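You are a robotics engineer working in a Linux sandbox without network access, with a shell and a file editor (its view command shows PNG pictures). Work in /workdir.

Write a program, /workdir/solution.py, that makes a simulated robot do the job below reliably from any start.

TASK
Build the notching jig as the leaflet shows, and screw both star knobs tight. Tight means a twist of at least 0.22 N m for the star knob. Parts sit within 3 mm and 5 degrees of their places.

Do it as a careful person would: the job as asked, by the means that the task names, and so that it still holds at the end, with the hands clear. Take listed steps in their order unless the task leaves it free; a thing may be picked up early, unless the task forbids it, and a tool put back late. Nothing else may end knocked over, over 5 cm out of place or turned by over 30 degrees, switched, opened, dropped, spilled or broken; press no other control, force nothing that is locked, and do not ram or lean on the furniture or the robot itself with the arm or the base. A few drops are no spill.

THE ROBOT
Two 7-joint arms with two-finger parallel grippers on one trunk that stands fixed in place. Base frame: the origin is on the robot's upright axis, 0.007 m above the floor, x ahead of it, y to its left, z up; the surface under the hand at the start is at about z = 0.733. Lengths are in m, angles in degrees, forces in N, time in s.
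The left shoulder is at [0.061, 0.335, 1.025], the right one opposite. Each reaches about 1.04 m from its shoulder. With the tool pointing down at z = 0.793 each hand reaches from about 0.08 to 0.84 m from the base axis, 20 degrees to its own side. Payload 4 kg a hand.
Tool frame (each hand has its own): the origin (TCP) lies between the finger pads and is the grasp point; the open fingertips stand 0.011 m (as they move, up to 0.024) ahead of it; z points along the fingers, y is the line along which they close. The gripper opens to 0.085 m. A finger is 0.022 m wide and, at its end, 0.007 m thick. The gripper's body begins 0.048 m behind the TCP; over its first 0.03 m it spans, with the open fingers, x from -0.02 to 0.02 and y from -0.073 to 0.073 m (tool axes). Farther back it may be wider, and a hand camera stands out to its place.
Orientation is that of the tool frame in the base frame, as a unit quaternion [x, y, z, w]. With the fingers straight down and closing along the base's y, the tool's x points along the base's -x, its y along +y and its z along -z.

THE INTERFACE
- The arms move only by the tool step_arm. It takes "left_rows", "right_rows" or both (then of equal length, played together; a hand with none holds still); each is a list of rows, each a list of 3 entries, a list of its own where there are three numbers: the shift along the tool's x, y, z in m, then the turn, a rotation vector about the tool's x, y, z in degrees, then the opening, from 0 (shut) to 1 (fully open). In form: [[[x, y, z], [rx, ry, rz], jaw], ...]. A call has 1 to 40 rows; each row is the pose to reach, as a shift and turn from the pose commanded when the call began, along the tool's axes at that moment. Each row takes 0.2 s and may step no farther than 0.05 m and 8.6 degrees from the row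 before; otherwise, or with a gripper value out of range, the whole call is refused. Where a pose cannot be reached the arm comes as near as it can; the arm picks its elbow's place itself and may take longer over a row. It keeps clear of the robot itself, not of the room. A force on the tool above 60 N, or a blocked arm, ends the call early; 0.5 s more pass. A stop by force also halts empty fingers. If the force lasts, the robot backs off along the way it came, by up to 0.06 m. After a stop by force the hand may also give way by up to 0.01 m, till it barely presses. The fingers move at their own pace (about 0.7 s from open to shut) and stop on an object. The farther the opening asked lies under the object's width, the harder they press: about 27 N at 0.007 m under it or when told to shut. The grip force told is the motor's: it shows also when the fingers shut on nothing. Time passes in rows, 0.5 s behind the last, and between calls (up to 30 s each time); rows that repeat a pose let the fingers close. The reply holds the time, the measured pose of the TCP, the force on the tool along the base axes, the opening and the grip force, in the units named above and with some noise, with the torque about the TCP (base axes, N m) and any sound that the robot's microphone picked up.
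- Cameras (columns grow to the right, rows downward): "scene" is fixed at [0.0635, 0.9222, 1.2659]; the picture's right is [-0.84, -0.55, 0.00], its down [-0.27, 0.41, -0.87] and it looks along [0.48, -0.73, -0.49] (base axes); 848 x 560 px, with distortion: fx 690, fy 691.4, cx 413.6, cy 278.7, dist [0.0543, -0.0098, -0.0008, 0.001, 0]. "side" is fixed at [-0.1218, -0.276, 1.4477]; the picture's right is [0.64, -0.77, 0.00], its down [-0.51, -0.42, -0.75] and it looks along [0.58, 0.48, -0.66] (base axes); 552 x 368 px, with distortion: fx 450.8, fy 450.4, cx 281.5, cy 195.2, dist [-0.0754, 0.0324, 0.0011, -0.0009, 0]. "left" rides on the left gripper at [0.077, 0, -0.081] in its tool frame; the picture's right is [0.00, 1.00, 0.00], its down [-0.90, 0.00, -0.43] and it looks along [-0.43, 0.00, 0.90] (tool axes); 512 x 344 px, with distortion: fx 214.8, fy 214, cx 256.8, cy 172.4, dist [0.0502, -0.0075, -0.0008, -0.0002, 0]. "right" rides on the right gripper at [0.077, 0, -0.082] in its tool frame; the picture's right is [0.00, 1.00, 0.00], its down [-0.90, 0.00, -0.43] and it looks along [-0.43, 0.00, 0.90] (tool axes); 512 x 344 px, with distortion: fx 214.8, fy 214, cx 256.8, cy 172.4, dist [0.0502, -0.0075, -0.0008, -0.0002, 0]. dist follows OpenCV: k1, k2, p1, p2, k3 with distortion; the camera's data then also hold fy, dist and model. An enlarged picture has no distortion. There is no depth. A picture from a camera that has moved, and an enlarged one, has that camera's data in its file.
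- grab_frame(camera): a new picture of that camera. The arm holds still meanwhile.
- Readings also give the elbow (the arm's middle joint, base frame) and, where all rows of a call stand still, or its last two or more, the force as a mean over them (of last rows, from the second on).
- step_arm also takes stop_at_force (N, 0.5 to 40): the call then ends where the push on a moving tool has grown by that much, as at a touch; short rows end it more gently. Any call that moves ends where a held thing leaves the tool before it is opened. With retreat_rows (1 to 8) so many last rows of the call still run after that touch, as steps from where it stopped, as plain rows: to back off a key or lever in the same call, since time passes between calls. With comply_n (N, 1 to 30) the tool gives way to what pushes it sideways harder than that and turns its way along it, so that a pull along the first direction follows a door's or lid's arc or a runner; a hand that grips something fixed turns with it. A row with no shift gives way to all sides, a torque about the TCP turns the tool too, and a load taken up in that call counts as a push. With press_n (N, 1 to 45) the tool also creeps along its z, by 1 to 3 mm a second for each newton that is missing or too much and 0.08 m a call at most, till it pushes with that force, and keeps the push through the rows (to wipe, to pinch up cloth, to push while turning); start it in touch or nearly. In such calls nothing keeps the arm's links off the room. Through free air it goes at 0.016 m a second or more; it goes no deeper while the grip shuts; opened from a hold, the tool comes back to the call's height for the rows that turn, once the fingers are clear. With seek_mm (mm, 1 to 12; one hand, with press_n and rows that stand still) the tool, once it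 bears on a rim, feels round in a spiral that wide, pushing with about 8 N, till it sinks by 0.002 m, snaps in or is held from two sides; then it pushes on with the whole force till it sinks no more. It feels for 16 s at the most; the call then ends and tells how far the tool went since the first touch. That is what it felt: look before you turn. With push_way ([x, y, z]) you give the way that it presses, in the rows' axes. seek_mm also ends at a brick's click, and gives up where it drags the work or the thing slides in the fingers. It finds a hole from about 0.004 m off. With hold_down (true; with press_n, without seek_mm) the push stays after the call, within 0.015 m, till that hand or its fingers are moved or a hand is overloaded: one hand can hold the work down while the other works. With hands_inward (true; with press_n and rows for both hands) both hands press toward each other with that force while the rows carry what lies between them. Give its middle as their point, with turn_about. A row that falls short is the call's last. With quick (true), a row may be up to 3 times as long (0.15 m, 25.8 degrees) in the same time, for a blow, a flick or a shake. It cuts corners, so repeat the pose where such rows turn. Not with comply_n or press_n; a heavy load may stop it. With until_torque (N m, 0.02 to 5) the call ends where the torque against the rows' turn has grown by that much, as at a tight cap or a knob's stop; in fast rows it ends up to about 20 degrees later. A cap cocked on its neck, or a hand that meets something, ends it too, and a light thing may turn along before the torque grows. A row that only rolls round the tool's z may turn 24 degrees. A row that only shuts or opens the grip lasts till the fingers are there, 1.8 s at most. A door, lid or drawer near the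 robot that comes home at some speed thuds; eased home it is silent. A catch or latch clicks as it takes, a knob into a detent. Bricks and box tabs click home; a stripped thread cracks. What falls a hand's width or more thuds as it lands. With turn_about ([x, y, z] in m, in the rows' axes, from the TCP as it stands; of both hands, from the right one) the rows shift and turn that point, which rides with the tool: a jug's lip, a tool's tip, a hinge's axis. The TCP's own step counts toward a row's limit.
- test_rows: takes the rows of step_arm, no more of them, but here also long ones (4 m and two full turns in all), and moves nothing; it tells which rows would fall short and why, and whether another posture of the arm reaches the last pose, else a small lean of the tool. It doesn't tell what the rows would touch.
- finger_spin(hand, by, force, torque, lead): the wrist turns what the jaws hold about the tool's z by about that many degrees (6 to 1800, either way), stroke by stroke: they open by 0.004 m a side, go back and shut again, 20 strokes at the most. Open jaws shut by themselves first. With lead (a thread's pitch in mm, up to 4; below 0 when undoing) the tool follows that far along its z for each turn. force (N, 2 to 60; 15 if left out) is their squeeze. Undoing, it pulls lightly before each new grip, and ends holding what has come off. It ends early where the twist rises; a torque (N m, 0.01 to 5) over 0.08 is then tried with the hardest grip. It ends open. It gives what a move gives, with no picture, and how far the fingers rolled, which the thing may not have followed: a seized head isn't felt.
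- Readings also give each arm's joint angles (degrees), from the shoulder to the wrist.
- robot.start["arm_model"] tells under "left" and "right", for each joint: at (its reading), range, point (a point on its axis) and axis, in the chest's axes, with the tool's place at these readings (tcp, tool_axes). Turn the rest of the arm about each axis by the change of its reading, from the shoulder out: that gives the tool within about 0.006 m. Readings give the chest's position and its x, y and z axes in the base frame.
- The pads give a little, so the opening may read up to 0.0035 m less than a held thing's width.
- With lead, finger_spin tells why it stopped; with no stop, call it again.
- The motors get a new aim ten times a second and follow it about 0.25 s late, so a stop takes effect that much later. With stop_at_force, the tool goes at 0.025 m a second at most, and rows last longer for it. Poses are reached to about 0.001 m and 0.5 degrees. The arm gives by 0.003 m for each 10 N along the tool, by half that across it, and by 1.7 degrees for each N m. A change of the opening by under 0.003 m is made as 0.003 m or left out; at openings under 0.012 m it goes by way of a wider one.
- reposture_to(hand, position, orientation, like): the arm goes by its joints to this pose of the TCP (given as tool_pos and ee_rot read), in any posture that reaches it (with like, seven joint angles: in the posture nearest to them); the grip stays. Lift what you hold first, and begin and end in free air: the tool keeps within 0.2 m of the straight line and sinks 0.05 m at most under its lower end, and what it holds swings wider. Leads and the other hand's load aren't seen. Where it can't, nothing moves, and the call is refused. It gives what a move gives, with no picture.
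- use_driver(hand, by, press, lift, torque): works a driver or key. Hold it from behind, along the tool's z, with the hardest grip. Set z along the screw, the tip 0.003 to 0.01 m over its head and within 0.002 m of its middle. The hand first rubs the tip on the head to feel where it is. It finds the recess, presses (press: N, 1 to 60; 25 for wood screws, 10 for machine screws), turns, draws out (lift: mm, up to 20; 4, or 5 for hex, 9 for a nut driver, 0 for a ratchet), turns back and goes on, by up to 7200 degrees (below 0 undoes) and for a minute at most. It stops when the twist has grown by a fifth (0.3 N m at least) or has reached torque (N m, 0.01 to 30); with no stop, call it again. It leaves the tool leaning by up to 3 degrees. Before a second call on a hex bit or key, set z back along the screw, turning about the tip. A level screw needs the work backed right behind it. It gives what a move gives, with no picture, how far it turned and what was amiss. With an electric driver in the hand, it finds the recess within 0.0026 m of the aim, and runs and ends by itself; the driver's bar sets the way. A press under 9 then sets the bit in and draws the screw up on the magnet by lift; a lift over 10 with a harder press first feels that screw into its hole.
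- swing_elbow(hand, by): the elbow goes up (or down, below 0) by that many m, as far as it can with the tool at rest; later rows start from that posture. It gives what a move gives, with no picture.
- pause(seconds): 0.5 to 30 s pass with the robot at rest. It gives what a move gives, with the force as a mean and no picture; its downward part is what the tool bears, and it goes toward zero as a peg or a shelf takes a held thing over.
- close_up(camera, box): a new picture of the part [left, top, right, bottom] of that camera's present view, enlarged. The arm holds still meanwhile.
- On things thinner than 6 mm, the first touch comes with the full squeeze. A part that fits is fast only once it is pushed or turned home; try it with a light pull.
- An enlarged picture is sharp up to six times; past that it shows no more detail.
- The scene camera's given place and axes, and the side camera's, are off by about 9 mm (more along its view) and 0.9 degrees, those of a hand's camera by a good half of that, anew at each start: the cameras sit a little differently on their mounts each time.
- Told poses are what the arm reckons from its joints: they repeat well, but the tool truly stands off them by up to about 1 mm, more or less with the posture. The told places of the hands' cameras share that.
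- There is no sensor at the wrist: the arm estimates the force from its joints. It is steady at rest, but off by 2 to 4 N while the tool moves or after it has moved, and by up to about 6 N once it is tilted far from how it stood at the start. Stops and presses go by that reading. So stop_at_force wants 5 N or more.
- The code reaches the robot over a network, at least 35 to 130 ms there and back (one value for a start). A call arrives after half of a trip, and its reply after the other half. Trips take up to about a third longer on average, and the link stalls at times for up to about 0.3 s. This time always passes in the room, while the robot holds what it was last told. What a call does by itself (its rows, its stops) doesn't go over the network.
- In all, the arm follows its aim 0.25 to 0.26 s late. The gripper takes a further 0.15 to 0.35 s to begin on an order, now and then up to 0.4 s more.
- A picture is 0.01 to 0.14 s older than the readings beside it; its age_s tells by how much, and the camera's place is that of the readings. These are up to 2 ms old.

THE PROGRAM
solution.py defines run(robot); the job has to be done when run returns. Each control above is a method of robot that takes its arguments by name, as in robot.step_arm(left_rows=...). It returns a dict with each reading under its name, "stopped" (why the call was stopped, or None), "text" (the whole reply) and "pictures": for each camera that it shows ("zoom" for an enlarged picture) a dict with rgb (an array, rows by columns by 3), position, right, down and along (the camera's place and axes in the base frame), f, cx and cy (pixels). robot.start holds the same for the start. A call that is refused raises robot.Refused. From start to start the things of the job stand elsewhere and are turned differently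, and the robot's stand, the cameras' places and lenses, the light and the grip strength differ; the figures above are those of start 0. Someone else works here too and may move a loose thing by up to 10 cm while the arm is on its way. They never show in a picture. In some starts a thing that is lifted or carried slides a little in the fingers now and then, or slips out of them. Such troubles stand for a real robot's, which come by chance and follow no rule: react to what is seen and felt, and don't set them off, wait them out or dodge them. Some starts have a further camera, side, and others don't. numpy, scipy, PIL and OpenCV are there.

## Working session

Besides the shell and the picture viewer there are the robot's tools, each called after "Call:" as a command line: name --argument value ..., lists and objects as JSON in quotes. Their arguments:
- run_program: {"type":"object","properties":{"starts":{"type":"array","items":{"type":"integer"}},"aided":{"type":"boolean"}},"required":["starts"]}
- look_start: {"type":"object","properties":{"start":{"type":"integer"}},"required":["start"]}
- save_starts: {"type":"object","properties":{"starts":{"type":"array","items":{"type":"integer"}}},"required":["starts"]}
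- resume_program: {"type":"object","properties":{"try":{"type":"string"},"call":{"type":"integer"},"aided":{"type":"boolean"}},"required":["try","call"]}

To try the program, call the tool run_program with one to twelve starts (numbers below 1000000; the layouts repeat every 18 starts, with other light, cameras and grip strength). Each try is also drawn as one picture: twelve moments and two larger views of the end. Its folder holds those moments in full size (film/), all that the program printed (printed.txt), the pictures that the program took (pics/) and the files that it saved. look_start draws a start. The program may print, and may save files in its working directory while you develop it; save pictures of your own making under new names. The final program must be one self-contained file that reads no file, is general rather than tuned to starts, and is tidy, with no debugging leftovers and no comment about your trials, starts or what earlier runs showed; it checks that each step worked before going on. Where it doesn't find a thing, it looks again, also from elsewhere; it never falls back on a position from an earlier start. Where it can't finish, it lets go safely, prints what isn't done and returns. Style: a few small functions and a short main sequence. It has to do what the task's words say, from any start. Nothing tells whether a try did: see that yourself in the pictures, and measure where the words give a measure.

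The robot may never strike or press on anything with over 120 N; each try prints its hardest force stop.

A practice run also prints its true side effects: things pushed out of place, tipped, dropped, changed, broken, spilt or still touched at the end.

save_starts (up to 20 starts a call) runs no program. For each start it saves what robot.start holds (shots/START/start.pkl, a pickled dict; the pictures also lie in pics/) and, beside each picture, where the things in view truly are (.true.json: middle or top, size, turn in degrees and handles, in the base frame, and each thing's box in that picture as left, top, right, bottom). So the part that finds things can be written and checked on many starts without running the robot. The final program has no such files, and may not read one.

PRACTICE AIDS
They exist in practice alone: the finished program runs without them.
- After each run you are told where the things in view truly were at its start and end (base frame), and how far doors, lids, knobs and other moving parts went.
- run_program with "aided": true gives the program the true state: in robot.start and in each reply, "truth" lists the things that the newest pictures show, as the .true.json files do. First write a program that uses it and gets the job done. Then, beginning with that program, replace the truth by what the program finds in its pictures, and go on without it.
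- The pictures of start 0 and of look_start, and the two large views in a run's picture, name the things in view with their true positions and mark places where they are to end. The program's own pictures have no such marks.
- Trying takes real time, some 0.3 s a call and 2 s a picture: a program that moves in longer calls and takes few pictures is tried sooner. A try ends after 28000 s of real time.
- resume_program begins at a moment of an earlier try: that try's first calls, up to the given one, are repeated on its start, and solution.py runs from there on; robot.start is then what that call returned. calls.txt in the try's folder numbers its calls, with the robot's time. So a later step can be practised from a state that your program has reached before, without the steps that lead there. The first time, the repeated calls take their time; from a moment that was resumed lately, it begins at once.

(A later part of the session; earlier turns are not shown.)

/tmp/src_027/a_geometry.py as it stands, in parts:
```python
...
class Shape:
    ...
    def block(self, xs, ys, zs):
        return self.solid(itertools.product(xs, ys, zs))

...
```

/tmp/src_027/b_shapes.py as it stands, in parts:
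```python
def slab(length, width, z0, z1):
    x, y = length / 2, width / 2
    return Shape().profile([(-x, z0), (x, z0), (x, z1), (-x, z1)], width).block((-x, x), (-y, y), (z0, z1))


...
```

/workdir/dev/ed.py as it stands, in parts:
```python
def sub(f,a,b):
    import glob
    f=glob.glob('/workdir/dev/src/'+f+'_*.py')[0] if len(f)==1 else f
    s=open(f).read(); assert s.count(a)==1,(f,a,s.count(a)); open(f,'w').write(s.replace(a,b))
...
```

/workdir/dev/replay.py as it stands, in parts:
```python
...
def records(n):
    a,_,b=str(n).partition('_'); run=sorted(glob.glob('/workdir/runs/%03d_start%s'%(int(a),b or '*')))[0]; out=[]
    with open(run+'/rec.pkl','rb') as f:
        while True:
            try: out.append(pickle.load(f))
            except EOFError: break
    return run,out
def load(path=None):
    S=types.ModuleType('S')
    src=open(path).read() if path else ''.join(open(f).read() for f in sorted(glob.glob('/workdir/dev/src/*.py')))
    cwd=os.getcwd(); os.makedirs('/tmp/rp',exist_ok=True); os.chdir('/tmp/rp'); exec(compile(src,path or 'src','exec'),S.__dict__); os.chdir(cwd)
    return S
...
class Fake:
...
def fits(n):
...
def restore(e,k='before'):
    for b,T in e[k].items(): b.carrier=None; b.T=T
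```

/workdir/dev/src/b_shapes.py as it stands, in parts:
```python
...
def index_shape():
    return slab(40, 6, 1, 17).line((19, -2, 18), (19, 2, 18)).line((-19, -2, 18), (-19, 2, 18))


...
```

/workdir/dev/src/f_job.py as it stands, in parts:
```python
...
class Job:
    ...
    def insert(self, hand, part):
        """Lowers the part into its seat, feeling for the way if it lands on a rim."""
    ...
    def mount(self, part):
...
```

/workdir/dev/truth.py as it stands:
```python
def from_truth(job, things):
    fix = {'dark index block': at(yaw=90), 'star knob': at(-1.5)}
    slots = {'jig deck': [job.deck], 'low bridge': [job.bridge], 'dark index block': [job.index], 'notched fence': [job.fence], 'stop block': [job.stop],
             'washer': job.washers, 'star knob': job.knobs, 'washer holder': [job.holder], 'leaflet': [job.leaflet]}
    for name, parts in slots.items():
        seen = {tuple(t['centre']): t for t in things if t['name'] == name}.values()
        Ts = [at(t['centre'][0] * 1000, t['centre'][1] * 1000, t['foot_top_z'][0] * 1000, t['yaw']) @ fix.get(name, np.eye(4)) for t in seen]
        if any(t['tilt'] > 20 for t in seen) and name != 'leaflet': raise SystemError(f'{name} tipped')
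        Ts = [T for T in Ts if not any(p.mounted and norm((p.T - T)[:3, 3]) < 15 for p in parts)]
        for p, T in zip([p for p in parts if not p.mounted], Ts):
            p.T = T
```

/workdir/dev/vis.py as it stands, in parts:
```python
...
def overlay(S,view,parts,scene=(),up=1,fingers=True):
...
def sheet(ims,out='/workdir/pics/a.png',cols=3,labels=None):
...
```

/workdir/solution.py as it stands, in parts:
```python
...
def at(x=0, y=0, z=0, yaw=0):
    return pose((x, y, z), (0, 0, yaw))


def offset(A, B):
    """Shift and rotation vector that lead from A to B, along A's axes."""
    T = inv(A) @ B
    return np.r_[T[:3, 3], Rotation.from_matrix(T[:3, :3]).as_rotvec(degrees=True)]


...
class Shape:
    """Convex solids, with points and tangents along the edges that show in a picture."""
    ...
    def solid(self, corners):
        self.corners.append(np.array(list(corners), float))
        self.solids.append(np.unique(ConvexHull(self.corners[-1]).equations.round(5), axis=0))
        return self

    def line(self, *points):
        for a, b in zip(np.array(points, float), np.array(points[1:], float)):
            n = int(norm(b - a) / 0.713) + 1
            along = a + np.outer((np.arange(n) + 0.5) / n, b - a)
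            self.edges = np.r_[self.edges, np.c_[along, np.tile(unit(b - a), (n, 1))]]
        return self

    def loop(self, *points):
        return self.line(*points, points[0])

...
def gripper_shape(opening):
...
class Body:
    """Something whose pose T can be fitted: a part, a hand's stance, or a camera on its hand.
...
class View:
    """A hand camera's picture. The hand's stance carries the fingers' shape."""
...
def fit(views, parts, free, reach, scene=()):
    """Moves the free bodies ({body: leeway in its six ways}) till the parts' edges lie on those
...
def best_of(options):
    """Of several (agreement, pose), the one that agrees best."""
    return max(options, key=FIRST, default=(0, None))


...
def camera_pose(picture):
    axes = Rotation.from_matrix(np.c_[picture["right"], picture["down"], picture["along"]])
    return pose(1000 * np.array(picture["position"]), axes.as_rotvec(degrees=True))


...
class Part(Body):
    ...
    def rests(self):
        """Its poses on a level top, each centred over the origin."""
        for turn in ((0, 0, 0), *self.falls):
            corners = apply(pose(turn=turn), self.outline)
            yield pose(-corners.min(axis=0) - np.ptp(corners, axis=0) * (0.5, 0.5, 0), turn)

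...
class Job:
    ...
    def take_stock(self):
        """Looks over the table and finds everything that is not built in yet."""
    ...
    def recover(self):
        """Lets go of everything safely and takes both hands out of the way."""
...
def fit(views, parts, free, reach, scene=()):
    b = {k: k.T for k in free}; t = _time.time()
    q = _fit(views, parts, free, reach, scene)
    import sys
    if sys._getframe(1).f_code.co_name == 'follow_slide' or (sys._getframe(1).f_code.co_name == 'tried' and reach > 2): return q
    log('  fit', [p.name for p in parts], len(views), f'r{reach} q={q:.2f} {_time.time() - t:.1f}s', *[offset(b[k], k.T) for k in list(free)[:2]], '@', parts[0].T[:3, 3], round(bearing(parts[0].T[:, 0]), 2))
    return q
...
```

```bash
cd /workdir && cat dev/replay.py dev/show.py dev/ed.py dev/lg.sh dev/findtest.py && diff -r dev/src /tmp/src_027 && echo same
```

```text
"""Replays a recorded run offline with that run's own solution.py, and captures the state at each fit."""
import pickle, glob, os, sys, types, copy, numpy as np
def records(n):
    a,_,b=str(n).partition('_'); run=sorted(glob.glob('/workdir/runs/%03d_start%s'%(int(a),b or '*')))[0]; out=[]
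    with open(run+'/rec.pkl','rb') as f:
        while True:
            try: out.append(pickle.load(f))
            except EOFError: break
    return run,out
def load(path=None):
    S=types.ModuleType('S')
    src=open(path).read() if path else ''.join(open(f).read() for f in sorted(glob.glob('/workdir/dev/src/*.py')))
    cwd=os.getcwd(); os.makedirs('/tmp/rp',exist_ok=True); os.chdir('/tmp/rp'); exec(compile(src,path or 'src','exec'),S.__dict__); os.chdir(cwd)
    return S
class Done(BaseException): pass
class Fake:
    class Refused(Exception): pass
    def __init__(s,recs): s.recs=recs; s.start=recs[0][2]; s.i=0
    def __getattr__(s,name):
        def call(**kw):
            s.i+=1
            if s.i>=len(s.recs): raise Done()
            assert s.recs[s.i][0]==name,(s.i,name,s.recs[s.i][0])
            return s.recs[s.i][2]
        return call
def fits(n):
    run,recs=records(n); S=load(run+'/solution.py'); R=Fake(recs); out=[]; f=S.fit
    def g(views,parts,free,reach,scene=(),**k):
        bodies={*parts,*scene,*free,*[v.stance for v in views],*[v.mount for v in views]}
        e=dict(call=R.i,views=list(views),parts=parts,free=free,reach=reach,scene=scene,before={b:b.T for b in bodies})
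        e['q']=f(views,parts,free,reach,scene,**k); e['after']={b:b.T for b in bodies}; out.append(e); return e['q']
    S.fit=g; cwd=os.getcwd(); os.chdir('/tmp/rp')
    try: S.run(R)
    except Done: pass
    os.chdir(cwd)
    return S,recs,out
def restore(e,k='before'):
    for b,T in e[k].items(): b.carrier=None; b.T=T
"""show.py RUN call[:part[:k]] ...: overlays after the (k-th) fit at these calls"""
import sys; sys.path.insert(0,'/workdir/dev')
from replay import *; import vis
S,recs,F=fits(sys.argv[1]); ims=[]; lab=[]
if len(sys.argv)==2:
    print([(e['call'],e['parts'][0].name[:5],round(float(e['q']),2)) for e in F]); sys.exit()
for a in sys.argv[2:]:
    a=a.split(':'); es=[e for e in F if e['call']>=int(a[0]) and (len(a)<2 or e['parts'][0].name.startswith(a[1]))]
    e=es[int(a[2]) if len(a)>2 else 0]; restore(e,'after')
    for v in e['views']:
        ims.append(vis.overlay(S,v,e['parts'],e['scene'],fingers=False)); lab.append(f"{e['call']} {e['parts'][0].name} {e['q']:.2f}")
vis.sheet(ims,labels=lab)
def sub(f,a,b):
    import glob
    f=glob.glob('/workdir/dev/src/'+f+'_*.py')[0] if len(f)==1 else f
    s=open(f).read(); assert s.count(a)==1,(f,a,s.count(a)); open(f,'w').write(s.replace(a,b))
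def cut(f,a,b,new):
    import glob
    f=glob.glob('/workdir/dev/src/'+f+'_*.py')[0]; s=open(f).read(); i=s.index(a); j=s.index(b,i); open(f,'w').write(s[:i]+new+s[j:])
#!/bin/bash
# condensed log: lg.sh RUN[_START] [width]
a=${1%%_*}; b='*'; [[ $1 == *_* ]] && b=${1##*_}
f=$(ls -d /workdir/runs/$(printf %03d $a)_start$b | head -1)/log.txt
grep -v '^   #.* step [lr] [0-9]*r \[[^]]*\] \[[^]]*\]  -> .*\]  *$' $f | sed -E "s/ q \[[^]]*\]//; s/stopped in row ([0-9]+) \((left|right) hand\): /STOP\1 /; s/the force on the tool changed.*/force/; s/ +/ /g; s/\[ /[/g; s/ \]/]/g; s/ 0\.[0-9]s / /; s/'//g" | cut -c1-${2:-170}
import sys,time; sys.path.insert(0,'/workdir/dev')
from sv import *
np.set_printoptions(precision=1,suppress=True)
rank=S.Job.tried; last={}
def r(self,part,views,g):
    o=rank(self,part,views,g); last[part]=last.get(part,[])+o; return o
S.Job.tried=r
S.Job.inspect=lambda self,part,o:(print('INSPECT',part.name,end=' '),S.best_of(o))[1]
for n in sys.argv[1:] or DATA:
    job,true,views,_=calibrated(n); views=views[:-8]; job.deck.T=true.deck.T; job.calibrated=True; job.survey=lambda:views; t=time.time(); job.take_stock(); out=[]
    for p in (job.deck,job.leaflet,job.holder,*job.steps):
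        if p.T is None: out.append(p.name+' MISSING'); continue
        tr=[q.T for q in true.scene if q.name==p.name] or [p.T]
        def err(T):
            o=min((S.offset(Q,T) for Q in tr),key=lambda o:np.linalg.norm(o[:3])); return np.linalg.norm(o[:3]),abs(S.wrap(o[5],p.period))*(p.period>20)+np.linalg.norm(o[3:5])
        good=[q for q,T in last[p] if err(T)[0]<6 and err(T)[1]<12]; bad=[q for q,T in last[p] if not(err(T)[0]<6 and err(T)[1]<12)]; e=err(p.T)
        out.append(f"{p.name[:3]} {100*max(good,default=0):.0f}/{100*max(bad,default=0):.0f}"+(f" [{e[0]:.0f}mm {e[1]:.0f}°]" if e[0]>2.5 or e[1]>4 else ''))
    print(n,f'{time.time()-t:.0f}s','|'.join(out))
same
```

```bash
cd /workdir && grep -v '^   #' runs/027_start18/log.txt | grep -n -i 'TROUBLE\|TRUTH' | head -40; ls runs/027_start18 | head -20
```

```text
42:  TRUTH dark index block [0.464, 0.182, 0.735] yaw -26.0 tilt 90 [0.732, 0.738]
43:TROUBLE DROP index block 61
111:TROUBLE the index block is not where it was expected 94
183:TROUBLE the index block is not where it was expected 127
242:TROUBLE the fingers missed the index block 159
251:  TRUTH notched fence [0.402, 0.365, 0.761] yaw 41.0 tilt 95 [0.73, 0.791]
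252:TROUBLE DROP fence 178
329:  TRUTH washer [0.293, 0.093, 0.753] yaw -75.0 tilt 0 [0.752, 0.755]
330:  TRUTH washer [0.535, -0.096, 0.757] yaw -109.0 tilt 0 [0.756, 0.759]
331:TROUBLE DROP washer 297
353:TROUBLE the fingers missed the washer 335
367:TROUBLE the fingers missed the washer 368
379:  TRUTH washer [0.265, 0.108, 0.795] yaw 10.0 tilt 0 [0.794, 0.797]
380:  TRUTH washer [0.535, -0.096, 0.757] yaw -109.0 tilt 0 [0.756, 0.759]
381:TROUBLE DROP washer 402
390:  TRUTH star knob [0.372, -0.166, 0.744] yaw -116.0 tilt 0 [0.732, 0.757]
391:  TRUTH star knob [0.302, 0.122, 0.773] yaw 78.0 tilt 129 [0.747, 0.8]
392:TROUBLE DROP star knob 419
440:TROUBLE the star knob was not found 458
calls.txt
film
film.png
log.txt
pics
printed.txt
rec.pkl
solution.py
```

```bash
cd /workdir && dev/lg.sh 27_18 220 | sed -n '25,190p' | grep -v "^ fit \[\(deck\|leaflet\|washer\|stop\|star\|bridge\|fence\)" | head -70; cat dev/vis.py dev/sv.py
```

```text
 tried stop block 32 0.87[561. 304. 733.][0. -0. 1.] 0.64[561. 304. 781.][-0. -0. -1.]
SEARCH [star knob] call 43
 tried star knob 32 0.85[375. -164. 733.][-0. -0. 1.] 0.84[375. -164. 733.][-0. -0. 1.]
SEARCH [star knob] call 43
 tried star knob 32 0.81[554. 105. 733.][-0. -0. 1.] 0.81[554. 105. 733.][-0. 0. 1.]
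SEARCH [fence] call 43
 tried fence 24 0.93[496. 427. 733.][0. 0. 1.] 0.76[496. 427. 733.][-0. -0. 1.]
 tried fence 26 0.35[497. 430. 753.][-0. 0. 1.] 0.34[497. 429. 753.][0. -0. 1.]
INSPECT [fence] call 43
 tried fence 16 0.95[496. 426. 733.][0. -0. 1.] 0.74[496. 426. 733.][-0. 0. 1.]
SEARCH [index block] call 48
 tried index block 16 0.87[509. 152. 732.][0. -0. 1.] 0.38[204. -37. 732.][-0. 0. 1.]
MOUNT [index block] call 48
PLAN [index block] call 48
 plan 3.78 right [-0. 0. -31.92 0. 0. 0.] 0.0
PICK [index block] call 48
 #49 t=132.2 repo l -> [329.8 499.7 1060.6] F [0.7, 1.3, 0.4] Tz -0.15 w 85.3 0.1 
 fit [index block] 1 r4 q=0.97 [0.42 -0.13 0.05 0.01 -0. -0.67] @ [508.5 151.58 731.91] -82.28
 fit [index block] 1 r2 q=0.92 [-0.37 -0.14 0.07 0. -0.01 -0.02] @ [508.32 151.93 731.97] -82.3
 #55 t=144.1 step r 8r [0.03 0.06 20.85] [0. -0. -0.] {stop_at_force: 8} -> [507.7 152. 763.7] F [2.4, 0.5, 0.7] Tz 0.12 w 24.0 0.1 
 fit [index block] 1 r2 q=0.96 [-0.11 -0.53 0. -0. 0.01 0.] @ [507.78 151.97 731.98] -82.41
 SOUND heard thud
 #60 t=152.6 step r 3r [0. 0. 0.] [0. 0. 0.] -> [453.2 188.6 872.6] F [1.2, -0.1, -1.3] Tz 0.06 w 18.1 0.1 {heard: thud}
 TRUTH dark index block [0.464, 0.182, 0.735] yaw -26.0 tilt 90 [0.732, 0.738]
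TROUBLE DROP index block 61
RECOVER [] call 61
TAKE_STOCK [] call 66
SURVEY [] call 66
 #75 t=179.8 repo l -> [330. 500.2 1059.9] F [1.3, 0.5, -0.2] Tz -0.01 w 85.3 0.1 
SEARCH [index block] call 83
 tried index block 16 0.93[457. 187. 736.][0. 1. -0.] 0.93[473. 180. 736.][-0. 1. -0.]
 tried index block 1 0.64[322. 277. 747.][0. -0. 1.]
INSPECT [index block] call 83
 #84 t=207.0 repo r -> [330.4 -499.3 1060.8] F [1.8, 1.0, -1.1] Tz 0.12 w 85.3 0.0 
 tried index block 4 0.42[472. 180. 736.][-0. 1. -0.] 0.42[456. 188. 736.][0. 1. 0.]
 tried index block 6 0.61[458. 187. 736.][-0.06 0.96 0.29] 0.49[458. 187. 735.][-0.11 0.91 0.4]
 tried index block 6 0.26[463. 205. 732.][-0.07 -0.52 0.85] 0.24[479. 185. 724.][-0.03 0.61 0.79]
 tried index block 6 0.79[457. 188. 739.][0. 0.99 -0.1] 0.70[456. 188. 739.][-0. 1. -0.08]
 tried index block 6 0.78[472. 180. 738.][-0.01 1. -0.03] 0.78[472. 180. 737.][-0. 0.99 0.11]
MOUNT [index block] call 88
PLAN [index block] call 88
 plan 226.98 right [16.06 0. -33.14 0. -40. 0.] 0.0
RELAY [index block] call 88
PLAN [index block] call 88
 plan inf left [-0.03 23.61 -37.74 37.42 -37.42 84.24] 0.0
PLAN [index block] call 88
 plan inf left [-0.03 23.61 -37.77 37.41 -37.41 84.25] 0.0
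PLAN [index block] call 88
 plan inf left [-0.02 23.61 -37.77 37.41 -37.41 84.25] 0.0
PLAN [index block] call 88
 plan inf left [-0.02 23.61 -37.75 37.42 -37.42 84.24] 0.0
PLAN [index block] call 88
 plan inf left [-0.02 23.6 -37.72 37.43 -37.43 84.24] 0.0
PLAN [index block] call 88
 plan inf left [-0.03 23.6 -37.72 37.43 -37.43 84.24] 0.0
PLAN [index block] call 88
 plan inf left [-0.03 23.61 -37.74 37.42 -37.42 84.24] 0.0
PLAN [index block] call 88
 plan inf left [-0.03 23.61 -37.77 37.41 -37.41 84.25] 0.0
PLAN [index block] call 88
 plan inf left [-0.02 23.61 -37.77 37.41 -37.41 84.25] 0.0
PLAN [index block] call 88
 plan inf left [-0.02 23.61 -37.75 37.42 -37.42 84.24] 0.0
PLAN [index block] call 88
 plan inf left [-0.02 23.6 -37.72 37.43 -37.43 84.24] 0.0
PLAN [index block] call 88
 plan inf left [-0.03 23.6 -37.72 37.43 -37.43 84.24] 0.0
PLAN [index block] call 88
 plan 0.52 right [-0. 20.82 -8.28 71.41 -71.41 67.89] 0.0
PLAN [index block] call 88
import numpy as np, cv2
from numpy.linalg import inv
def overlay(S,view,parts,scene=(),up=1,fingers=True):
    im=np.clip(view.rgb,0,255).astype(np.uint8)
    if up!=1: im=cv2.resize(im,None,fx=up,fy=up,interpolation=cv2.INTER_CUBIC)
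    im=np.ascontiguousarray(im)
    for p in parts:
        e=S.Edges(view,p,(*parts,*scene),1)
        if not len(e.points): continue
        miss,merit=e.match(0.3)
        ok=(abs(miss)<np.maximum(1,0.3*e.scale))&(merit>0.15)
        for (u,v),o in zip((e.px+0.5)*up-0.5,ok):
            u,v=int(round(u)),int(round(v))
            im[v,u]=(0,255,0) if o else (255,0,255)
    if fingers:
        for c in view.stance.shape.corners:
            w=S.apply(view.stance.T,c)
            px=((view.project(w)+0.5)*up).clip(-5000,5000).astype(np.int32)
            cv2.polylines(im,[cv2.convexHull(px)],True,(255,255,0),1)
    return im
def sheet(ims,out='/workdir/pics/a.png',cols=3,labels=None):
    h,w=ims[0].shape[:2]; rows=(len(ims)+cols-1)//cols
    a=np.zeros((h*rows,w*cols,3),np.uint8)
    for i,im in enumerate(ims):
        im=np.ascontiguousarray(im)
        if labels: cv2.putText(im,str(labels[i]),(3,12),0,0.45,(255,255,0))
        a[(i//cols)*h:(i//cols)*h+im.shape[0],(i%cols)*w:(i%cols)*w+im.shape[1]]=im[:h,:w]
    cv2.imwrite(out,a[...,::-1])
"""survey views of the recorded runs, with true poses"""
import sys; sys.path.insert(0,'/workdir/dev')
from replay import *
S=load(); exec(open('/workdir/dev/truth.py').read(),S.__dict__)
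DATA=pickle.load(open('/workdir/dev/sv.pkl','rb'))
def setup(n,count=6):
    start,z=DATA[n]; R=types.SimpleNamespace(start=start,Refused=Exception); job=S.Job(R); true=S.Job(R); views=[]; things=list(start['truth'])
    for side,r in z[:count]:
        h=job.hands[side=='right']; p=r['pictures']['zoom']
        views.append(S.View(p,S.Body(S.camera_pose(p)@np.linalg.inv(h.told_mount),S.gripper_shape(85)),h.mount)); things+=r['truth']
    S.from_truth(true,things)
    return job,true,views,things
def calibrated(n):
    job,true,views,things=setup(n,14); d=true.deck
    for h,v in ((job.hands[1],views[6:10]),(job.hands[0],views[10:14])):
        S.fit(v,[d],{d:(10,10,10,.15,.15,5),h.mount:(5,5,5,.6,.6,.6)},12)
    job.table=d.T[2,3]
    return job,true,views,things
```

```bash
cd /workdir && python3 - <<'E'
import sys; sys.path.insert(0,'dev')
from replay import *
import vis, cv2
run,recs=records('27_18')
ims=[];lab=[]
for i,(name,kw,r) in enumerate(recs):
    if name=='close_up' and 84<=i<=160:
        if kw['box'][2]-kw['box'][0]<400:
            ims.append(r['pictures']['zoom']['rgb']); lab.append(i)
print(lab,ims[0].shape)
vis.sheet(ims[:9],labels=lab)
E
```

```text
[86, 88, 92, 94, 119, 121, 125, 127, 153, 155] (346, 512, 3)
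```

View /workdir/pics/a.png

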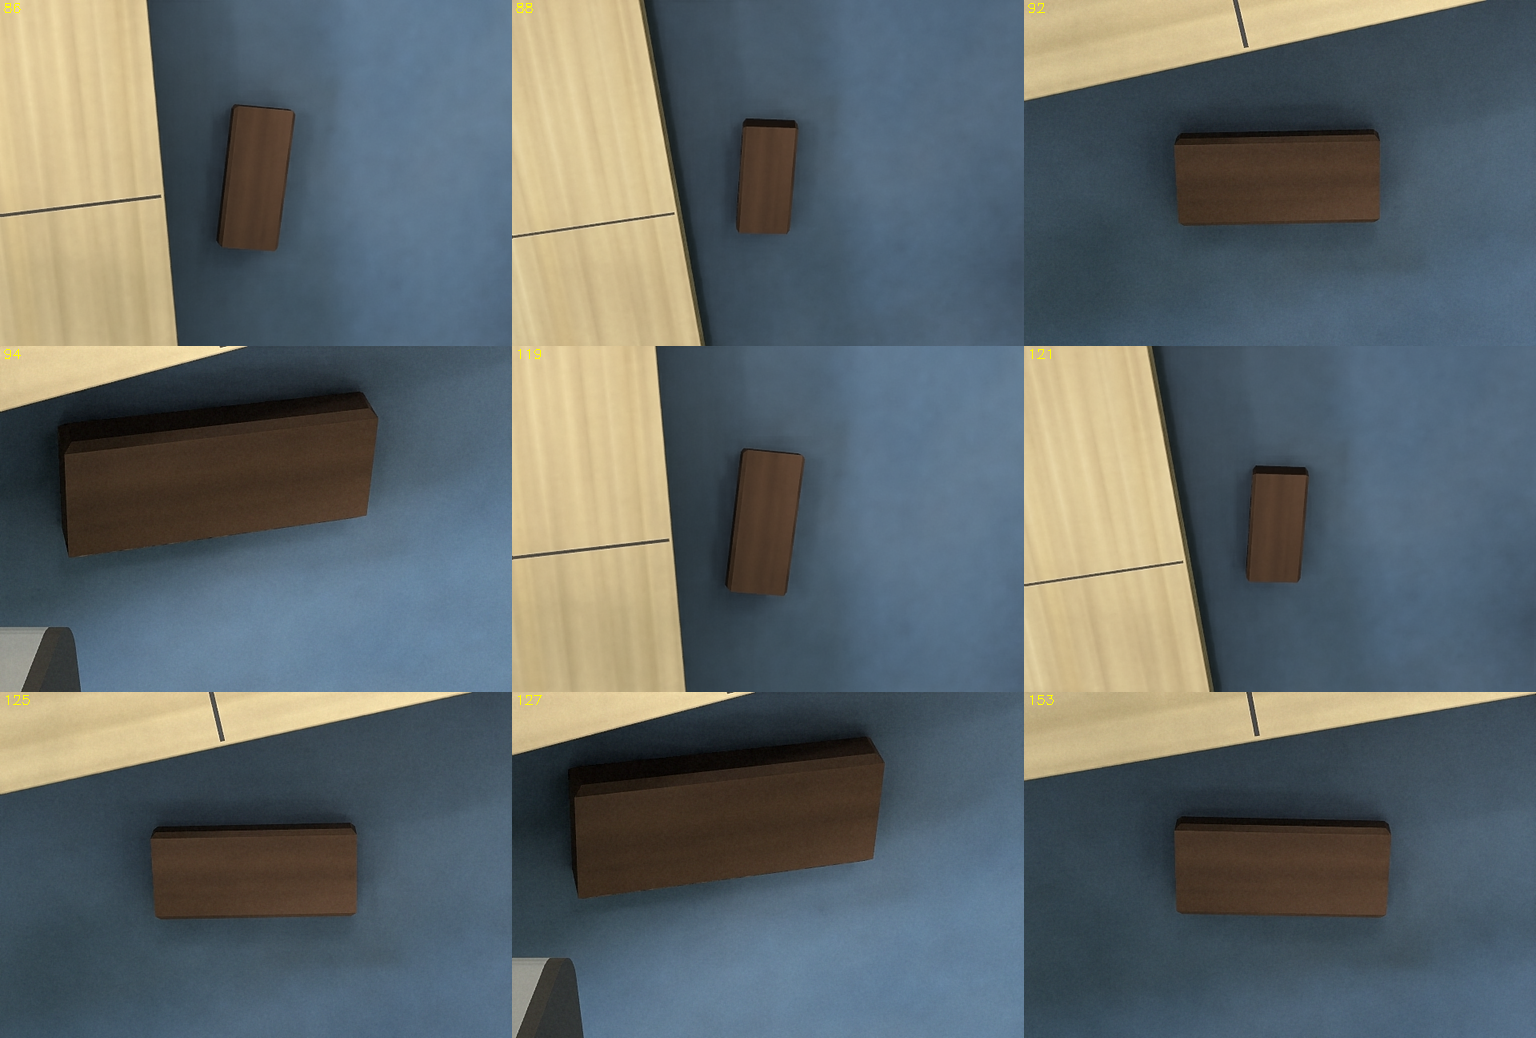

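```bash
cd /workdir && cat > /tmp/t1.py <<'E'
import sys; sys.path.insert(0,'/workdir/dev')
from replay import *
import vis, cv2, itertools
S,recs,F=fits('27_18')
out={}
for c in (88,92,94,121,125,127,153,155):
    es=[e for e in F if e['call']==c and e['parts'][0].name.startswith('index')]
    if not es: print('none',c); continue
    e=es[0]; restore(e)
    out[c]=[(dict(rgb=v.rgb,f=v.f,middle=v.middle),v.stance.T,v.mount.T) for v in e['views']], e['parts'][0].T
for e in F:
    if e['parts'][0].name.startswith('index') and 49<e['call']<60:
        restore(e,'after'); out[e['call']]=[(dict(rgb=v.rgb,f=v.f,middle=v.middle),v.stance.T,v.mount.T) for v in e['views']], e['parts'][0].T
pickle.dump(out,open('/tmp/flat.pkl','wb')); print(out.keys())
E
time python3 /tmp/t1.py 2>&1 | tail -5
```

```text
                 ~~~~~~~~~^^^^^^^^^^^^^^^^^^^^^^^^^^^^^^^^^^^^^^^^
  File "/workdir/runs/027_start18/solution.py", line 1360, in g
    if name == 'plan': log('  plan', round(r[0], 2), r[1].side, offset(DOWN, r[2]), offset(r[2], r[3])[3].round())
                                                     ^^^^^^^^^
AttributeError: 'NoneType' object has no attribute 'side'
real	3m54.983s
user	3m47.554s
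sys	0m9.281s
```

```bash
cd /workdir && cat > dev/rv.py <<'E'
"""rv.py: views of a recorded run with its calibrated mounts (cached), using the current src."""
import sys; sys.path.insert(0,'/workdir/dev')
from replay import *
import vis, cv2, itertools, time
np.set_printoptions(precision=2,suppress=True,linewidth=200)
S=load()
def state(n):
    run,recs=records(n); f='/tmp/state_%s.pkl'%n
    if not os.path.exists(f):
        O=load(run+'/solution.py'); R=Fake(recs); cwd=os.getcwd(); os.chdir('/tmp/rp')
        job=O.Job(R); job.recover(); job.take_stock(); os.chdir(cwd)
        pickle.dump(dict(table=job.table,mounts=[h.mount.T for h in job.hands],parts=[p.T for p in (job.deck,job.holder,job.leaflet,*job.steps)]),open(f,'wb'))
    st=pickle.load(open(f,'rb')); job=S.Job(Fake(recs)); job.table=st['table']; job.calibrated=True
    for h,m in zip(job.hands,st['mounts']): h.mount.T=m
    for p,T in zip((job.deck,job.holder,job.leaflet,*job.steps),st['parts']): p.T=T
    def view(i):
        name,kw,r=recs[i]; h=job.hands[kw['camera']=='right']; p=r['pictures']['zoom']
        w=[x[2] for x in recs[:i+1] if h.side+'_gripper_width' in x[2]][-1][h.side+'_gripper_width']*1000
        return S.View(p,S.Body(S.camera_pose(p)@np.linalg.inv(h.told_mount),S.gripper_shape(w)),h.mount)
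    return job,recs,view
E
cat > /tmp/t2.py <<'E'
import sys; sys.path.insert(0,'/workdir/dev')
from rv import *
job,recs,view=state('27_18')
def shape(h,d,dx=None):
    dx=d if dx is None else dx
    rims=[[(sx*x,sy*y,z) for sx,sy in ((-1,-1),(1,-1),(1,1),(-1,1))] for x,y,z in ((20-dx,3-d,0),(20,3,h),(20,3,18-h),(20-dx,3-d,18))]
    s=S.Shape().solid(np.vstack(rims))
    for r in rims: s.loop(*r)
    for a,b in zip(rims[1],rims[2]): s.line(a,b)
    return s
vs=[view(i) for i in (86,88,92,94,127,155)]
p=job.index
T0=S.at(464,183,job.table,-26)@list(p.rests())[1]
for h,d in ((1,1),(1.5,1),(1.5,0.75),(1.5,1.5),(2,1),(1.5,0.5),(1.2,0.8),(2,0.8)):
    p.shape=shape(h,d); best=[]
    for yaw in (0,90):
        p.T=S.at(464,183,job.table,-26+yaw)@list(p.rests())[1]
        S.fit(vs[:2],[p],{p:p.leeway},5)
        best.append((S.fit(vs,[p],{p:p.leeway},2),p.T))
    q,p.T=S.best_of(best)
    print(h,d,round(q,2),p.T[:3,3],[round(float(S.fit([v],[p],{p:p.leeway},2)),2) for v in vs])
    if (h,d)==(1.5,1):
        ims=[]
        for v in vs: S.fit([v],[p],{p:p.leeway},2); ims.append(vis.overlay(S,v,[p],fingers=False))
        vis.sheet(ims)
E
time python3 /tmp/t2.py 2>&1 | tail -12
```

```text
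1 1 0.81 [456.75 187.26 735.2 ] [0.91, 0.92, 0.92, 0.96, 0.95, 0.94]
1.5 1 0.65 [456.55 187.29 735.44] [0.71, 0.82, 0.73, 0.75, 0.77, 0.75]
1.5 0.75 0.65 [456.53 187.33 735.39] [0.71, 0.83, 0.73, 0.83, 0.82, 0.78]
1.5 1.5 0.69 [456.59 187.17 735.81] [0.68, 0.83, 0.7, 0.8, 0.81, 0.73]
2 1 0.64 [456.65 187.27 735.31] [0.7, 0.81, 0.72, 0.75, 0.75, 0.73]
1.5 0.5 0.61 [456.52 187.19 735.8 ] [0.6, 0.82, 0.64, 0.78, 0.77, 0.77]
1.2 0.8 0.75 [456.63 187.3  735.27] [0.88, 0.9, 0.9, 0.87, 0.85, 0.86]
2 0.8 0.64 [456.65 187.29 735.26] [0.7, 0.82, 0.72, 0.74, 0.74, 0.75]
real	0m55.876s
user	0m53.057s
sys	0m3.571s
```

```bash
cd /workdir && cat > /tmp/t3.py <<'E'
import sys; sys.path.insert(0,'/workdir/dev')
from replay import *
import vis
np.set_printoptions(precision=2,suppress=True,linewidth=200)
n=sys.argv[1]
run,recs=records(n); S=load(run+'/solution.py'); R=Fake(recs[:85]); f=S.fit
def shape(h=1,d=1):
    rims=[[(sx*x,sy*y,z) for sx,sy in ((-1,-1),(1,-1),(1,1),(-1,1))] for x,y,z in ((20-d,3-d,0),(20,3,h),(20,3,18-h),(20-d,3-d,18))]
    s=S.Shape().solid(np.vstack(rims))
    for r in rims: s.loop(*r)
    for a,b in zip(rims[1],rims[2]): s.line(a,b)
    return s
new=shape(); out=[]
def g(views,parts,free,reach,scene=(),**k):
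    p=parts[0]
    if p.name.startswith('index') and R.i>48:
        T=p.T; old=p.shape; p.shape=new; q2=f(views,parts,free,reach,scene); T2=p.T; p.T=T; p.shape=old
        q=f(views,parts,free,reach,scene); out.append(f'{R.i} {q:.2f}>{q2:.2f} {S.offset(p.T,T2)}'); return q
    return f(views,parts,free,reach,scene)
S.fit=g; os.chdir('/tmp/rp')
try: S.run(R)
except Done: pass
print(n,*out,sep='\n  ')
E
for n in 24_18 24_19 24_21 24_23; do python3 /tmp/t3.py $n > /tmp/o_$n 2>&1 & done; wait; cat /tmp/o_24_*; nproc
```

```text
24_18
  52 0.97>0.94 [ 0.02 -0.02 -0.04  0.01  0.    0.  ]
  54 0.90>0.88 [ 0.02 -0.   -0.04 -0.    0.01  0.  ]
  60 0.93>0.93 [-0.01 -0.   -0.03  0.    0.01  0.  ]
  64 0.93>0.91 [ 0.02  0.01 -0.04  0.03  0.02  0.04]
  64 0.93>0.91 [ 0.01  0.01 -0.03  0.03  0.02  0.04]
  64 0.93>0.91 [ 0.04  0.01 -0.06  0.02  0.01  0.04]
  68 0.82>0.87 [ 0.84 -1.03 -0.9  -0.4  -0.39 -0.18]
  68 0.84>0.80 [-5.88 -0.19  5.84  1.01  4.   -0.92]
  68 0.78>0.75 [-1.21 -0.07  1.21  0.65  0.83 -0.3 ]
  76 0.93>0.84 [ 0.01 -0.   -0.02  0.01  0.    0.  ]
24_19
  50 0.92>0.86 [ 0.01  0.   -0.03  0.01  0.   -0.01]
  52 0.78>0.74 [ 0.01  0.01 -0.03 -0.01 -0.   -0.03]
  57 0.78>0.76 [-0.01  0.02  0.01 -0.01  0.   -0.  ]
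  61 0.95>0.94 [-0.4  -0.35  0.5   0.07  0.25 -1.23]
  61 0.95>0.94 [-0.38 -0.35  0.49  0.1   0.22 -1.23]
  61 0.80>0.80 [-2.29  0.04  4.66 -0.05 -2.5  -0.21]
  65 0.93>0.94 [-0.03 -0.02  0.03 -0.01  0.02 -0.08]
  65 0.93>0.94 [-0.05 -0.03  0.07  0.08  0.03 -0.15]
  65 0.94>0.95 [-0.4  -0.15  0.51 -0.1  -0.05 -0.47]
  80 0.88>0.85 [ 0.02 -0.02 -0.05  0.    0.01  0.03]
24_21
  50 0.90>0.87 [-0.   -0.01 -0.02 -0.    0.    0.  ]
  52 0.96>0.94 [ 0.   -0.01 -0.01  0.   -0.   -0.  ]
  55 0.92>0.91 [ 0.    0.02  0.01 -0.01 -0.    0.  ]
  58 0.87>0.90 [-0.03  0.02  0.04  0.04  0.02  0.05]
  58 0.87>0.90 [-0.03  0.02  0.05  0.03  0.02  0.06]
  58 0.79>0.70 [-2.78 -0.    5.58  0.06 -2.57  0.28]
  62 0.94>0.91 [-0.16  0.4   0.18 -0.02  0.16  1.21]
  62 0.94>0.90 [-0.11  0.43  0.13 -0.01  0.12  1.25]
  62 0.91>0.93 [-0.81  0.11  1.41 -0.36 -0.74  0.51]
  70 0.88>0.81 [ 0.    0.05 -0.01 -0.    0.   -0.05]
24_23
  51 0.90>0.87 [-0.   -0.01 -0.02  0.    0.   -0.02]
  53 0.86>0.83 [ 0.01 -0.03 -0.02 -0.   -0.   -0.03]
  56 0.90>0.90 [ 0.02 -0.12 -0.    0.02 -0.   -0.  ]
  59 0.95>0.94 [-0.01  0.01  0.08  0.3  -0.03 -0.03]
  59 0.95>0.95 [-0.03 -0.    0.12  0.29 -0.01 -0.06]
  59 0.75>0.62 [-0.15 -0.14 11.57  0.47  0.45 -0.53]
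  63 0.81>0.82 [-0.22 -0.22  0.29  0.41  0.23 -0.94]
  63 0.86>0.85 [-1.03 -0.22  1.32  0.3   1.2  -0.97]
  63 0.84>0.82 [-1.52 -0.04  4.04  0.59 -0.95 -0.51]
  72 0.93>0.87 [ 0.    0.   -0.03  0.    0.   -0.  ]
2
```

```bash
cd /workdir && python3 - <<'E'
import sys; sys.path.insert(0,'dev')
from ed import *
sub('b','''    return slab(40, 6, 1, 17).line((19, -2, 18), (19, 2, 18)).line((-19, -2, 18), (-19, 2, 18))
''','''    shape = slab(40, 6, 1, 17).block((-19, 19), (-2, 2), (0, 18))
    for z in (0, 18):
        shape.loop((-19, -2, z), (19, -2, z), (19, 2, z), (-19, 2, z))
    return shape
''')
E
dev/lg.sh 27_26 200 | grep -n "TRUTH\|TROUBLE" | head -40
```

```text
57: TRUTH dark index block [0.367, 0.024, 0.771] yaw -81.0 tilt 90 [0.768, 0.774]
58:TROUBLE DROP index block 61
165:TROUBLE the fingers missed the index block 114
204:TROUBLE the fingers missed the index block 145
242:TROUBLE the fingers missed the index block 174
252: TRUTH notched fence [0.464, 0.107, 0.786] yaw -129.0 tilt 94 [0.764, 0.808]
253:TROUBLE DROP fence 192
324: TRUTH washer [0.511, -0.084, 0.774] yaw -53.0 tilt 0 [0.772, 0.775]
325: TRUTH washer [0.557, -0.013, 0.75] yaw 97.0 tilt 180 [0.748, 0.751]
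326:TROUBLE DROP washer 305
351: TRUTH washer [0.511, -0.084, 0.774] yaw -53.0 tilt 0 [0.772, 0.775]
352: TRUTH washer [0.539, 0.018, 0.75] yaw -51.0 tilt 0 [0.748, 0.751]
353:TROUBLE DROP washer 345
397:TROUBLE there is no way to handle the washer 372
433:TROUBLE there is no way to handle the washer 390
446: TRUTH star knob [0.486, -0.163, 0.761] yaw -146.0 tilt 180 [0.748, 0.773]
447: TRUTH star knob [0.556, -0.255, 0.761] yaw -62.0 tilt 0 [0.748, 0.773]
448:TROUBLE DROP star knob 405
481:TROUBLE the star knob was not found 440
513:TROUBLE the star knob was not found 472
552:TROUBLE the star knob was not found 503
565: TRUTH stop block [0.431, -0.131, 0.772] yaw -179.0 tilt 0 [0.748, 0.796]
566:TROUBLE DROP stop block 518
639: TRUTH stop block [0.474, -0.012, 0.772] yaw -118.0 tilt 0 [0.748, 0.796]
640:TROUBLE DROP stop block 584
703:TROUBLE the stop block does not sit in its place 650
778: TRUTH low bridge [0.463, 0.309, 0.757] yaw -6.0 tilt 90 [0.748, 0.766]
779:TROUBLE DROP bridge 742
849: TRUTH low bridge [0.295, 0.075, 0.797] yaw 162.0 tilt 24 [0.722, 0.873]
850:TROUBLE DROP bridge 828
920:TROUBLE the bridge was not found 879
989:TROUBLE the bridge was not found 924
```

```bash
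cd /workdir && dev/lg.sh 27_26 190 | sed -n '58,205p' | grep -v "^PLAN\|plan inf\| plan [0-9]\|repo" | head -70; python3 dev/sheet.py 2>/dev/null | head -3; cat dev/sheet.py
```

```text
TROUBLE DROP index block 61
RECOVER [] call 61
TAKE_STOCK [] call 66
SURVEY [] call 66
SEARCH [index block] call 83
 tried index block 16 0.54[531. 718. 746.][0. -0. 1.] 0.37[485. -335. 750.][0. 1. -0.]
 tried index block 5 0.94[359. 20. 770.][0. 1. 0.] 0.93[376. 27. 770.][-0. 1. -0.]
INSPECT [index block] call 83
 tried index block 5 0.79[376. 26. 770.][0. 1. -0.] 0.77[360. 19. 770.][-0. 1. -0.]
 tried index block 6 0.37[375. 26. 768.][-0.01 -0.86 0.51] 0.30[361. 25. 766.][0.49 -0.05 0.87]
 tried index block 6 0.20[368. 20. 752.][-0.42 0.03 0.91] 0.18[369. 20. 764.][-0.18 0.52 0.84]
 tried index block 6 0.72[360. 18. 769.][-0.04 1. -0.09] 0.72[360. 18. 768.][-0.02 1. 0.03]
 tried index block 6 0.76[376. 26. 769.][-0. 0.99 0.11] 0.73[376. 25. 768.][0.03 1. 0.03]
 tried index block 6 0.44[380. 50. 764.][0.27 0.15 0.95] 0.34[376. 57. 775.][-0.77 -0.1 0.63]
MOUNT [index block] call 88
RELAY [index block] call 88
PICK [index block] call 88
 fit [index block] 1 r4 q=0.78 [-0.78 0.02 -0.16 -0.02 0.38 -0.] @ [376.34 26.64 770.09] -66.84
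 fit [index block] 1 r2 q=0.82 [-0.16 0.16 0.28 -0.02 -0. 0.] @ [376.02 26.68 770.25] -66.84
 #95 t=235.1 step l 8r [0.02 -0.07 18.97] [0. 0. -0.] {stop_at_force: 8} -> [367.7 22.4 790.2] F [0.6, -1.2, -0.1] Tz 0.06 w 52.0 0.0 
 fit [index block] 1 r2 q=0.80 [0.25 0.17 -0.13 -0.05 0.18 -0.] @ [376.24 26.5 770.43] -66.66
SET_DOWN [left] call 98
 held index block 0.96
 #103 t=250.0 step l 11r [-0.21 0.03 29.67] [-0. 0. 0.] {stop_at_force: 8} -> [408.2 119.4 790.7] F [1.7, -1.5, 2.6] Tz 0.3 w 40.0 38.7 
RELAY [index block] call 106
PICK [index block] call 106
 fit [index block] 1 r4 q=0.52 [-0.49 0.18 0.6 -0. -0.58 -0.01] @ [410.12 110.22 770.37] -174.82
 fit [index block] 1 r2 q=0.97 [0.45 0.67 -0.41 0.01 -0.09 -0.04] @ [409.71 109.77 771.04] -174.91
 #113 t=269.1 step l 5r [7.06 -0.01 7.06] [0. 0. 0.] {stop_at_force: 8} -> [407.5 135.3 799.4] F [-0.8, -1.6, 0.1] Tz 0.25 w 52.8 0.1 
TROUBLE the fingers missed the index block 114
RECOVER [] call 114
TAKE_STOCK [] call 119
SURVEY [] call 119
MOUNT [index block] call 136
RELAY [index block] call 136
PICK [index block] call 136
 fit [index block] 1 r4 q=0.96 [-1.03 0.1 -0.01 0.02 0.75 -0.] @ [409.83 110.42 771.04] -174.78
 fit [index block] 1 r2 q=0.94 [0.48 -0.13 -0.11 0. -0.07 -0.01] @ [409.36 110.27 770.91] -174.84
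 #144 t=329.0 step l 5r [6.57 0.02 6.6] [0. -0. 0.] {stop_at_force: 8} -> [406.7 136. 800.1] F [-1.6, -1.6, 1.1] Tz 0.2 w 52.0 0.1 
TROUBLE the fingers missed the index block 145
RECOVER [] call 145
import sys,glob
from PIL import Image,ImageDraw
def sheet(fs,out='pics/a.png',cols=3,w=512,h=346):
    im=Image.new('RGB',(w*cols,h*((len(fs)+cols-1)//cols)))
    for i,f in enumerate(fs):
        a=Image.open(f).convert('RGB'); a=a.resize((w,int(a.size[1]*w/a.size[0])),Image.LANCZOS); ImageDraw.Draw(a).text((3,3),f.split('/')[-1],fill='yellow')
        im.paste(a,((i%cols)*w,(i//cols)*h))
    im.save(out)
if __name__=='__main__':
    a,_,b=sys.argv[1].partition('_'); run=sorted(glob.glob('runs/%03d_start%s'%(int(a),b or '*')))[0]
    fs=[f for f in sorted(glob.glob(run+'/pics/*.png')) if '/000_' not in f]
    if len(sys.argv)>2: 
        a,b=int(sys.argv[2]),int(sys.argv[3]); fs=[f for f in fs if a<=int(f.split('/')[-1].split('_')[0])<=b]
    cols=int(sys.argv[4]) if len(sys.argv)>4 else 3
    w=int(sys.argv[5]) if len(sys.argv)>5 else 512
    sheet(fs,cols=cols,w=w,h=int(w*346/512))
```

```bash
cd /workdir && dev/lg.sh 27_26 190 | sed -n '680,705p;849,935p' | grep -v "^PLAN\|plan inf\| plan [0-9]\|repo" | head -75
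```

```text
 tried washer 5 1.00[512. -85. 772.][0. -0. 1.] 1.00[512. -85. 773.][0. -0. 1.]
MOUNT [stop block] call 623
PICK [stop block] call 623
 fit [stop block] 1 r4 q=0.91 [1.09 -0.73 -0.2 -0.02 -0.01 -0.03] @ [475.07 -12.65 748.19] 61.93
 fit [stop block] 1 r2 q=0.75 [0.24 -0.4 -0.15 0.01 0.02 0.16] @ [475.54 -12.62 748.04] 62.09
 #629 t=1442.5 step l 13r [6.09 -0.02 35.43] [0. 0. 0.] {stop_at_force: 8} -> [476.3 -13.5 796.3] F [0.0, -0.8, 0.4] Tz 0.18 w 53.2 0.0 
 fit [stop block] 1 r2 q=0.71 [-0.99 -0.24 -0.21 0.01 0.01 -0.02] @ [475.29 -13.62 747.84] 62.05
PRESENT [left, stop block] call 632
 held stop block 0.96
 SLID stop block [0.01 0.91 -0.87 0.01 0.01 -0.]
 fit [deck] 2 r6 q=0.76 [-3. 0.06 -0.02 0.01 -0.02 -0.08] @ [428.49 105.12 747.06] -174.24
 fit [fence] 2 r6 q=0.84 [2.69 0.24 -0.03 0. -0.01 0.01] @ [431.84 46.76 766.71] -174.22
 held stop block 0.95
 fit [deck] 2 r2 q=0.74 [-0.03 -0.08 -0.06 -0. -0.04 -0.] @ [428.5 105.21 747.01] -174.24
 fit [fence] 2 r2 q=0.85 [0.28 -0. -0.06 0. -0. -0.01] @ [431.59 46.81 766.59] -174.23
INSERT [left, stop block] call 644
 #645 t=1462.8 step l 31r [7.64 0.06 43.35] [-0. 0. -0.] {stop_at_force: 8} -> [501.7 53.7 829.5] F [-0.6, -0.7, 1.7] Tz 0.11 w 40.4 38.9 STOP27 force
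 #646 t=1471.9 step l 6r [0. 0. 0.] [-0. -0. -0.] {press_n: 7, seek_mm: 2} -> [501.2 55.3 821.3] F [1.2, -1.3, 1.7] Tz -0.01 w 40.4 38.5 STOP6 it sank and bears again, or is held from two si
CHECK_SEAT [left, stop block] call 648
 fit [deck] 2 r4 q=0.95 [3.44 -0.04 -0.06 0.03 -0.01 -0.02] @ [425.08 104.91 746.95] -174.26
 fit [stop block] 2 r2 q=0.89 [1.3 -1.95 0.13 -0. 0.03 -0.15] @ [497.62 54.82 770.63] 95.6
TROUBLE the stop block does not sit in its place 650
RECOVER [] call 650
TAKE_STOCK [] call 655
 TRUTH low bridge [0.295, 0.075, 0.797] yaw 162.0 tilt 24 [0.722, 0.873]
TROUBLE DROP bridge 828
RECOVER [] call 828
TAKE_STOCK [] call 833
SURVEY [] call 833
SEARCH [bridge] call 850
 tried bridge 16 0.50[734. -324. 756.][0. 1. 0.] 0.47[730. -295. 756.][-0. 1. 0.]
 tried bridge 33 0.75[436. 22. 770.][0. 1. -0.] 0.63[428. 59. 770.][0. 1. -0.]
INSPECT [bridge] call 850
 tried bridge 7 0.37[433. 54. 770.][0. 1. -0.] 0.30[436. 21. 770.][0. 1. -0.]
 tried bridge 6 0.38[431. 63. 763.][-0.02 -0.35 0.93] 0.34[442. 65. 809.][-0.16 0.09 0.98]
 tried bridge 6 0.19[423. 64. 764.][0.33 0.12 0.93] 0.15[432. 54. 759.][0.16 -0.14 0.98]
 tried bridge 6 0.25[467. -7. 799.][-0.2 0.97 -0.16] 0.24[469. -6. 787.][0.06 1. 0.01]
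 tried bridge 6 0.36[430. 54. 792.][0.26 0.24 0.94] 0.33[429. 70. 760.][-0.02 -0.53 0.85]
 tried bridge 6 0.17[424. 65. 760.][0.26 0.14 0.96] 0.16[433. 81. 808.][0.22 0.09 0.97]
 tried bridge 6 0.39[432. 55. 793.][0.18 0.97 0.14] 0.39[427. 53. 787.][-0.18 0.97 0.14]
 tried bridge 6 0.50[436. 20. 759.][-0.05 0.94 0.33] 0.47[437. 19. 780.][-0. 0.99 -0.17]
 tried bridge 7 0.20[731. -298. 756.][-0. 1. 0.] 0.20[753. -296. 756.][-0. 1. 0.]
 tried bridge 6 0.25[754. -296. 740.][-0. 0.83 0.56] 0.19[750. -296. 755.][-0. 0.82 -0.57]
 tried bridge 6 0.21[755. -316. 742.][0. 0.83 0.56] 0.09[759. -328. 768.][0.17 0.92 -0.36]
 tried bridge 6 0.18[762. -293. 739.][-0. 0.95 0.32] 0.17[762. -293. 739.][-0. 0.95 0.32]
 tried bridge 6 0.28[781. -324. 766.][0.18 0.92 -0.36] 0.26[779. -313. 742.][0. 0.83 0.56]
 tried bridge 6 0.32[799. -312. 746.][-0. 0.95 -0.32] 0.22[792. -312. 742.][0. 0.83 0.56]
 tried bridge 6 0.21[731. -296. 739.][-0. 0.95 0.32] 0.15[735. -297. 740.][-0. 0.83 0.56]
 tried bridge 6 0.25[734. -318. 743.][0. 0.83 0.55] 0.12[737. -324. 758.][0.08 0.94 -0.34]
 tried bridge 8 0.30[360. 57. 767.][0. 0. 1.] 0.28[336. 54. 776.][-0. 1. -0.]
 tried bridge 6 0.29[342. 75. 765.][0.08 -0.48 0.88] 0.27[336. 67. 796.][0.24 0.13 0.96]
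 tried bridge 6 0.09[344. 84. 804.][-0.38 -0.12 0.92] 0.07[343. 82. 781.][0.17 0.02 0.99]
 tried bridge 6 0.28[367. 59. 779.][0.09 0.15 0.98] 0.27[356. 55. 756.][0.16 -0.19 0.97]
 tried bridge 6 0.09[368. 57. 779.][-0.19 0.01 0.98] 0.09[361. 56. 769.][0.04 -0.35 0.94]
 tried bridge 6 0.30[335. 64. 807.][0.11 0.93 -0.36] 0.30[335. 57. 792.][-0.01 1. -0.03]
 tried bridge 6 0.33[333. 91. 796.][0.07 1. 0.05] 0.32[335. 86. 793.][-0.08 0.91 -0.41]
 tried bridge 6 0.26[357. 47. 784.][0.06 1. -0.04] 0.25[362. 57. 799.][-0.05 0.93 -0.36]
 tried bridge 6 0.30[363. 75. 803.][-0.31 0.94 0.12] 0.25[368. 85. 792.][0.08 0.89 0.45]
 tried star knob 1 0.46[359. 39. 781.][0.99 0.03 0.14]
SEARCH [star knob] call 865
 tried star knob 33 0.90[487. -162. 772.][-0. 0. -1.] 0.61[499. -165. 757.][0.8 -0.08 0.59]
 tried star knob 31 0.56[302. 28. 784.][1. -0. -0.] 0.55[467. 28. 784.][1. -0. 0.]
INSPECT [star knob] call 865
 tried star knob 8 0.45[487. -161. 772.][-0. -0. -1.] 0.29[500. -166. 757.][0.8 -0.04 0.61]
 tried star knob 6 0.47[488. -166. 738.][0.06 -0.11 0.99] 0.46[488. -157. 736.][0.06 0.26 0.96]
 tried star knob 6 0.31[499. -168. 748.][0.04 -0.62 0.78] 0.30[488. -156. 747.][0.35 0.14 0.93]
 tried star knob 6 0.31[499. -165. 750.][0.61 -0.04 0.79] 0.27[496. -170. 749.][0.44 -0.28 0.85]
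 tried star knob 6 0.28[473. -157. 757.][0.99 0.06 0.1] 0.28[476. -171. 757.][0.7 0.6 0.4]
 tried star knob 6 0.29[502. -156. 763.][0.93 -0.15 -0.32] 0.27[496. -155. 769.][0.76 -0.51 -0.4]
 tried star knob 6 0.28[480. -165. 779.][0.78 -0.01 -0.62] 0.25[477. -169. 756.][0.96 0.05 0.26]
 tried star knob 6 0.53[486. -161. 774.][0.13 0.01 -0.99] 0.52[489. -167. 771.][-0.29 0.08 -0.95]
 tried star knob 6 0.26[480. -154. 766.][-0.68 0.17 -0.71] 0.26[482. -156. 771.][-0.46 -0.11 -0.88]
 tried star knob 2 0.12[921. 19. 764.][1. 0. -0.] 0.11[927. -6. 764.][1. -0. 0.]
 tried star knob 6 0.56[919. 20. 761.][0.75 -0.45 -0.48] 0.34[916. 16. 768.][0.76 0.49 -0.43]
 tried star knob 6 0.33[927. -6. 758.][0.7 0.57 0.42] 0.28[927. -6. 757.][0.85 0.33 0.42]
```

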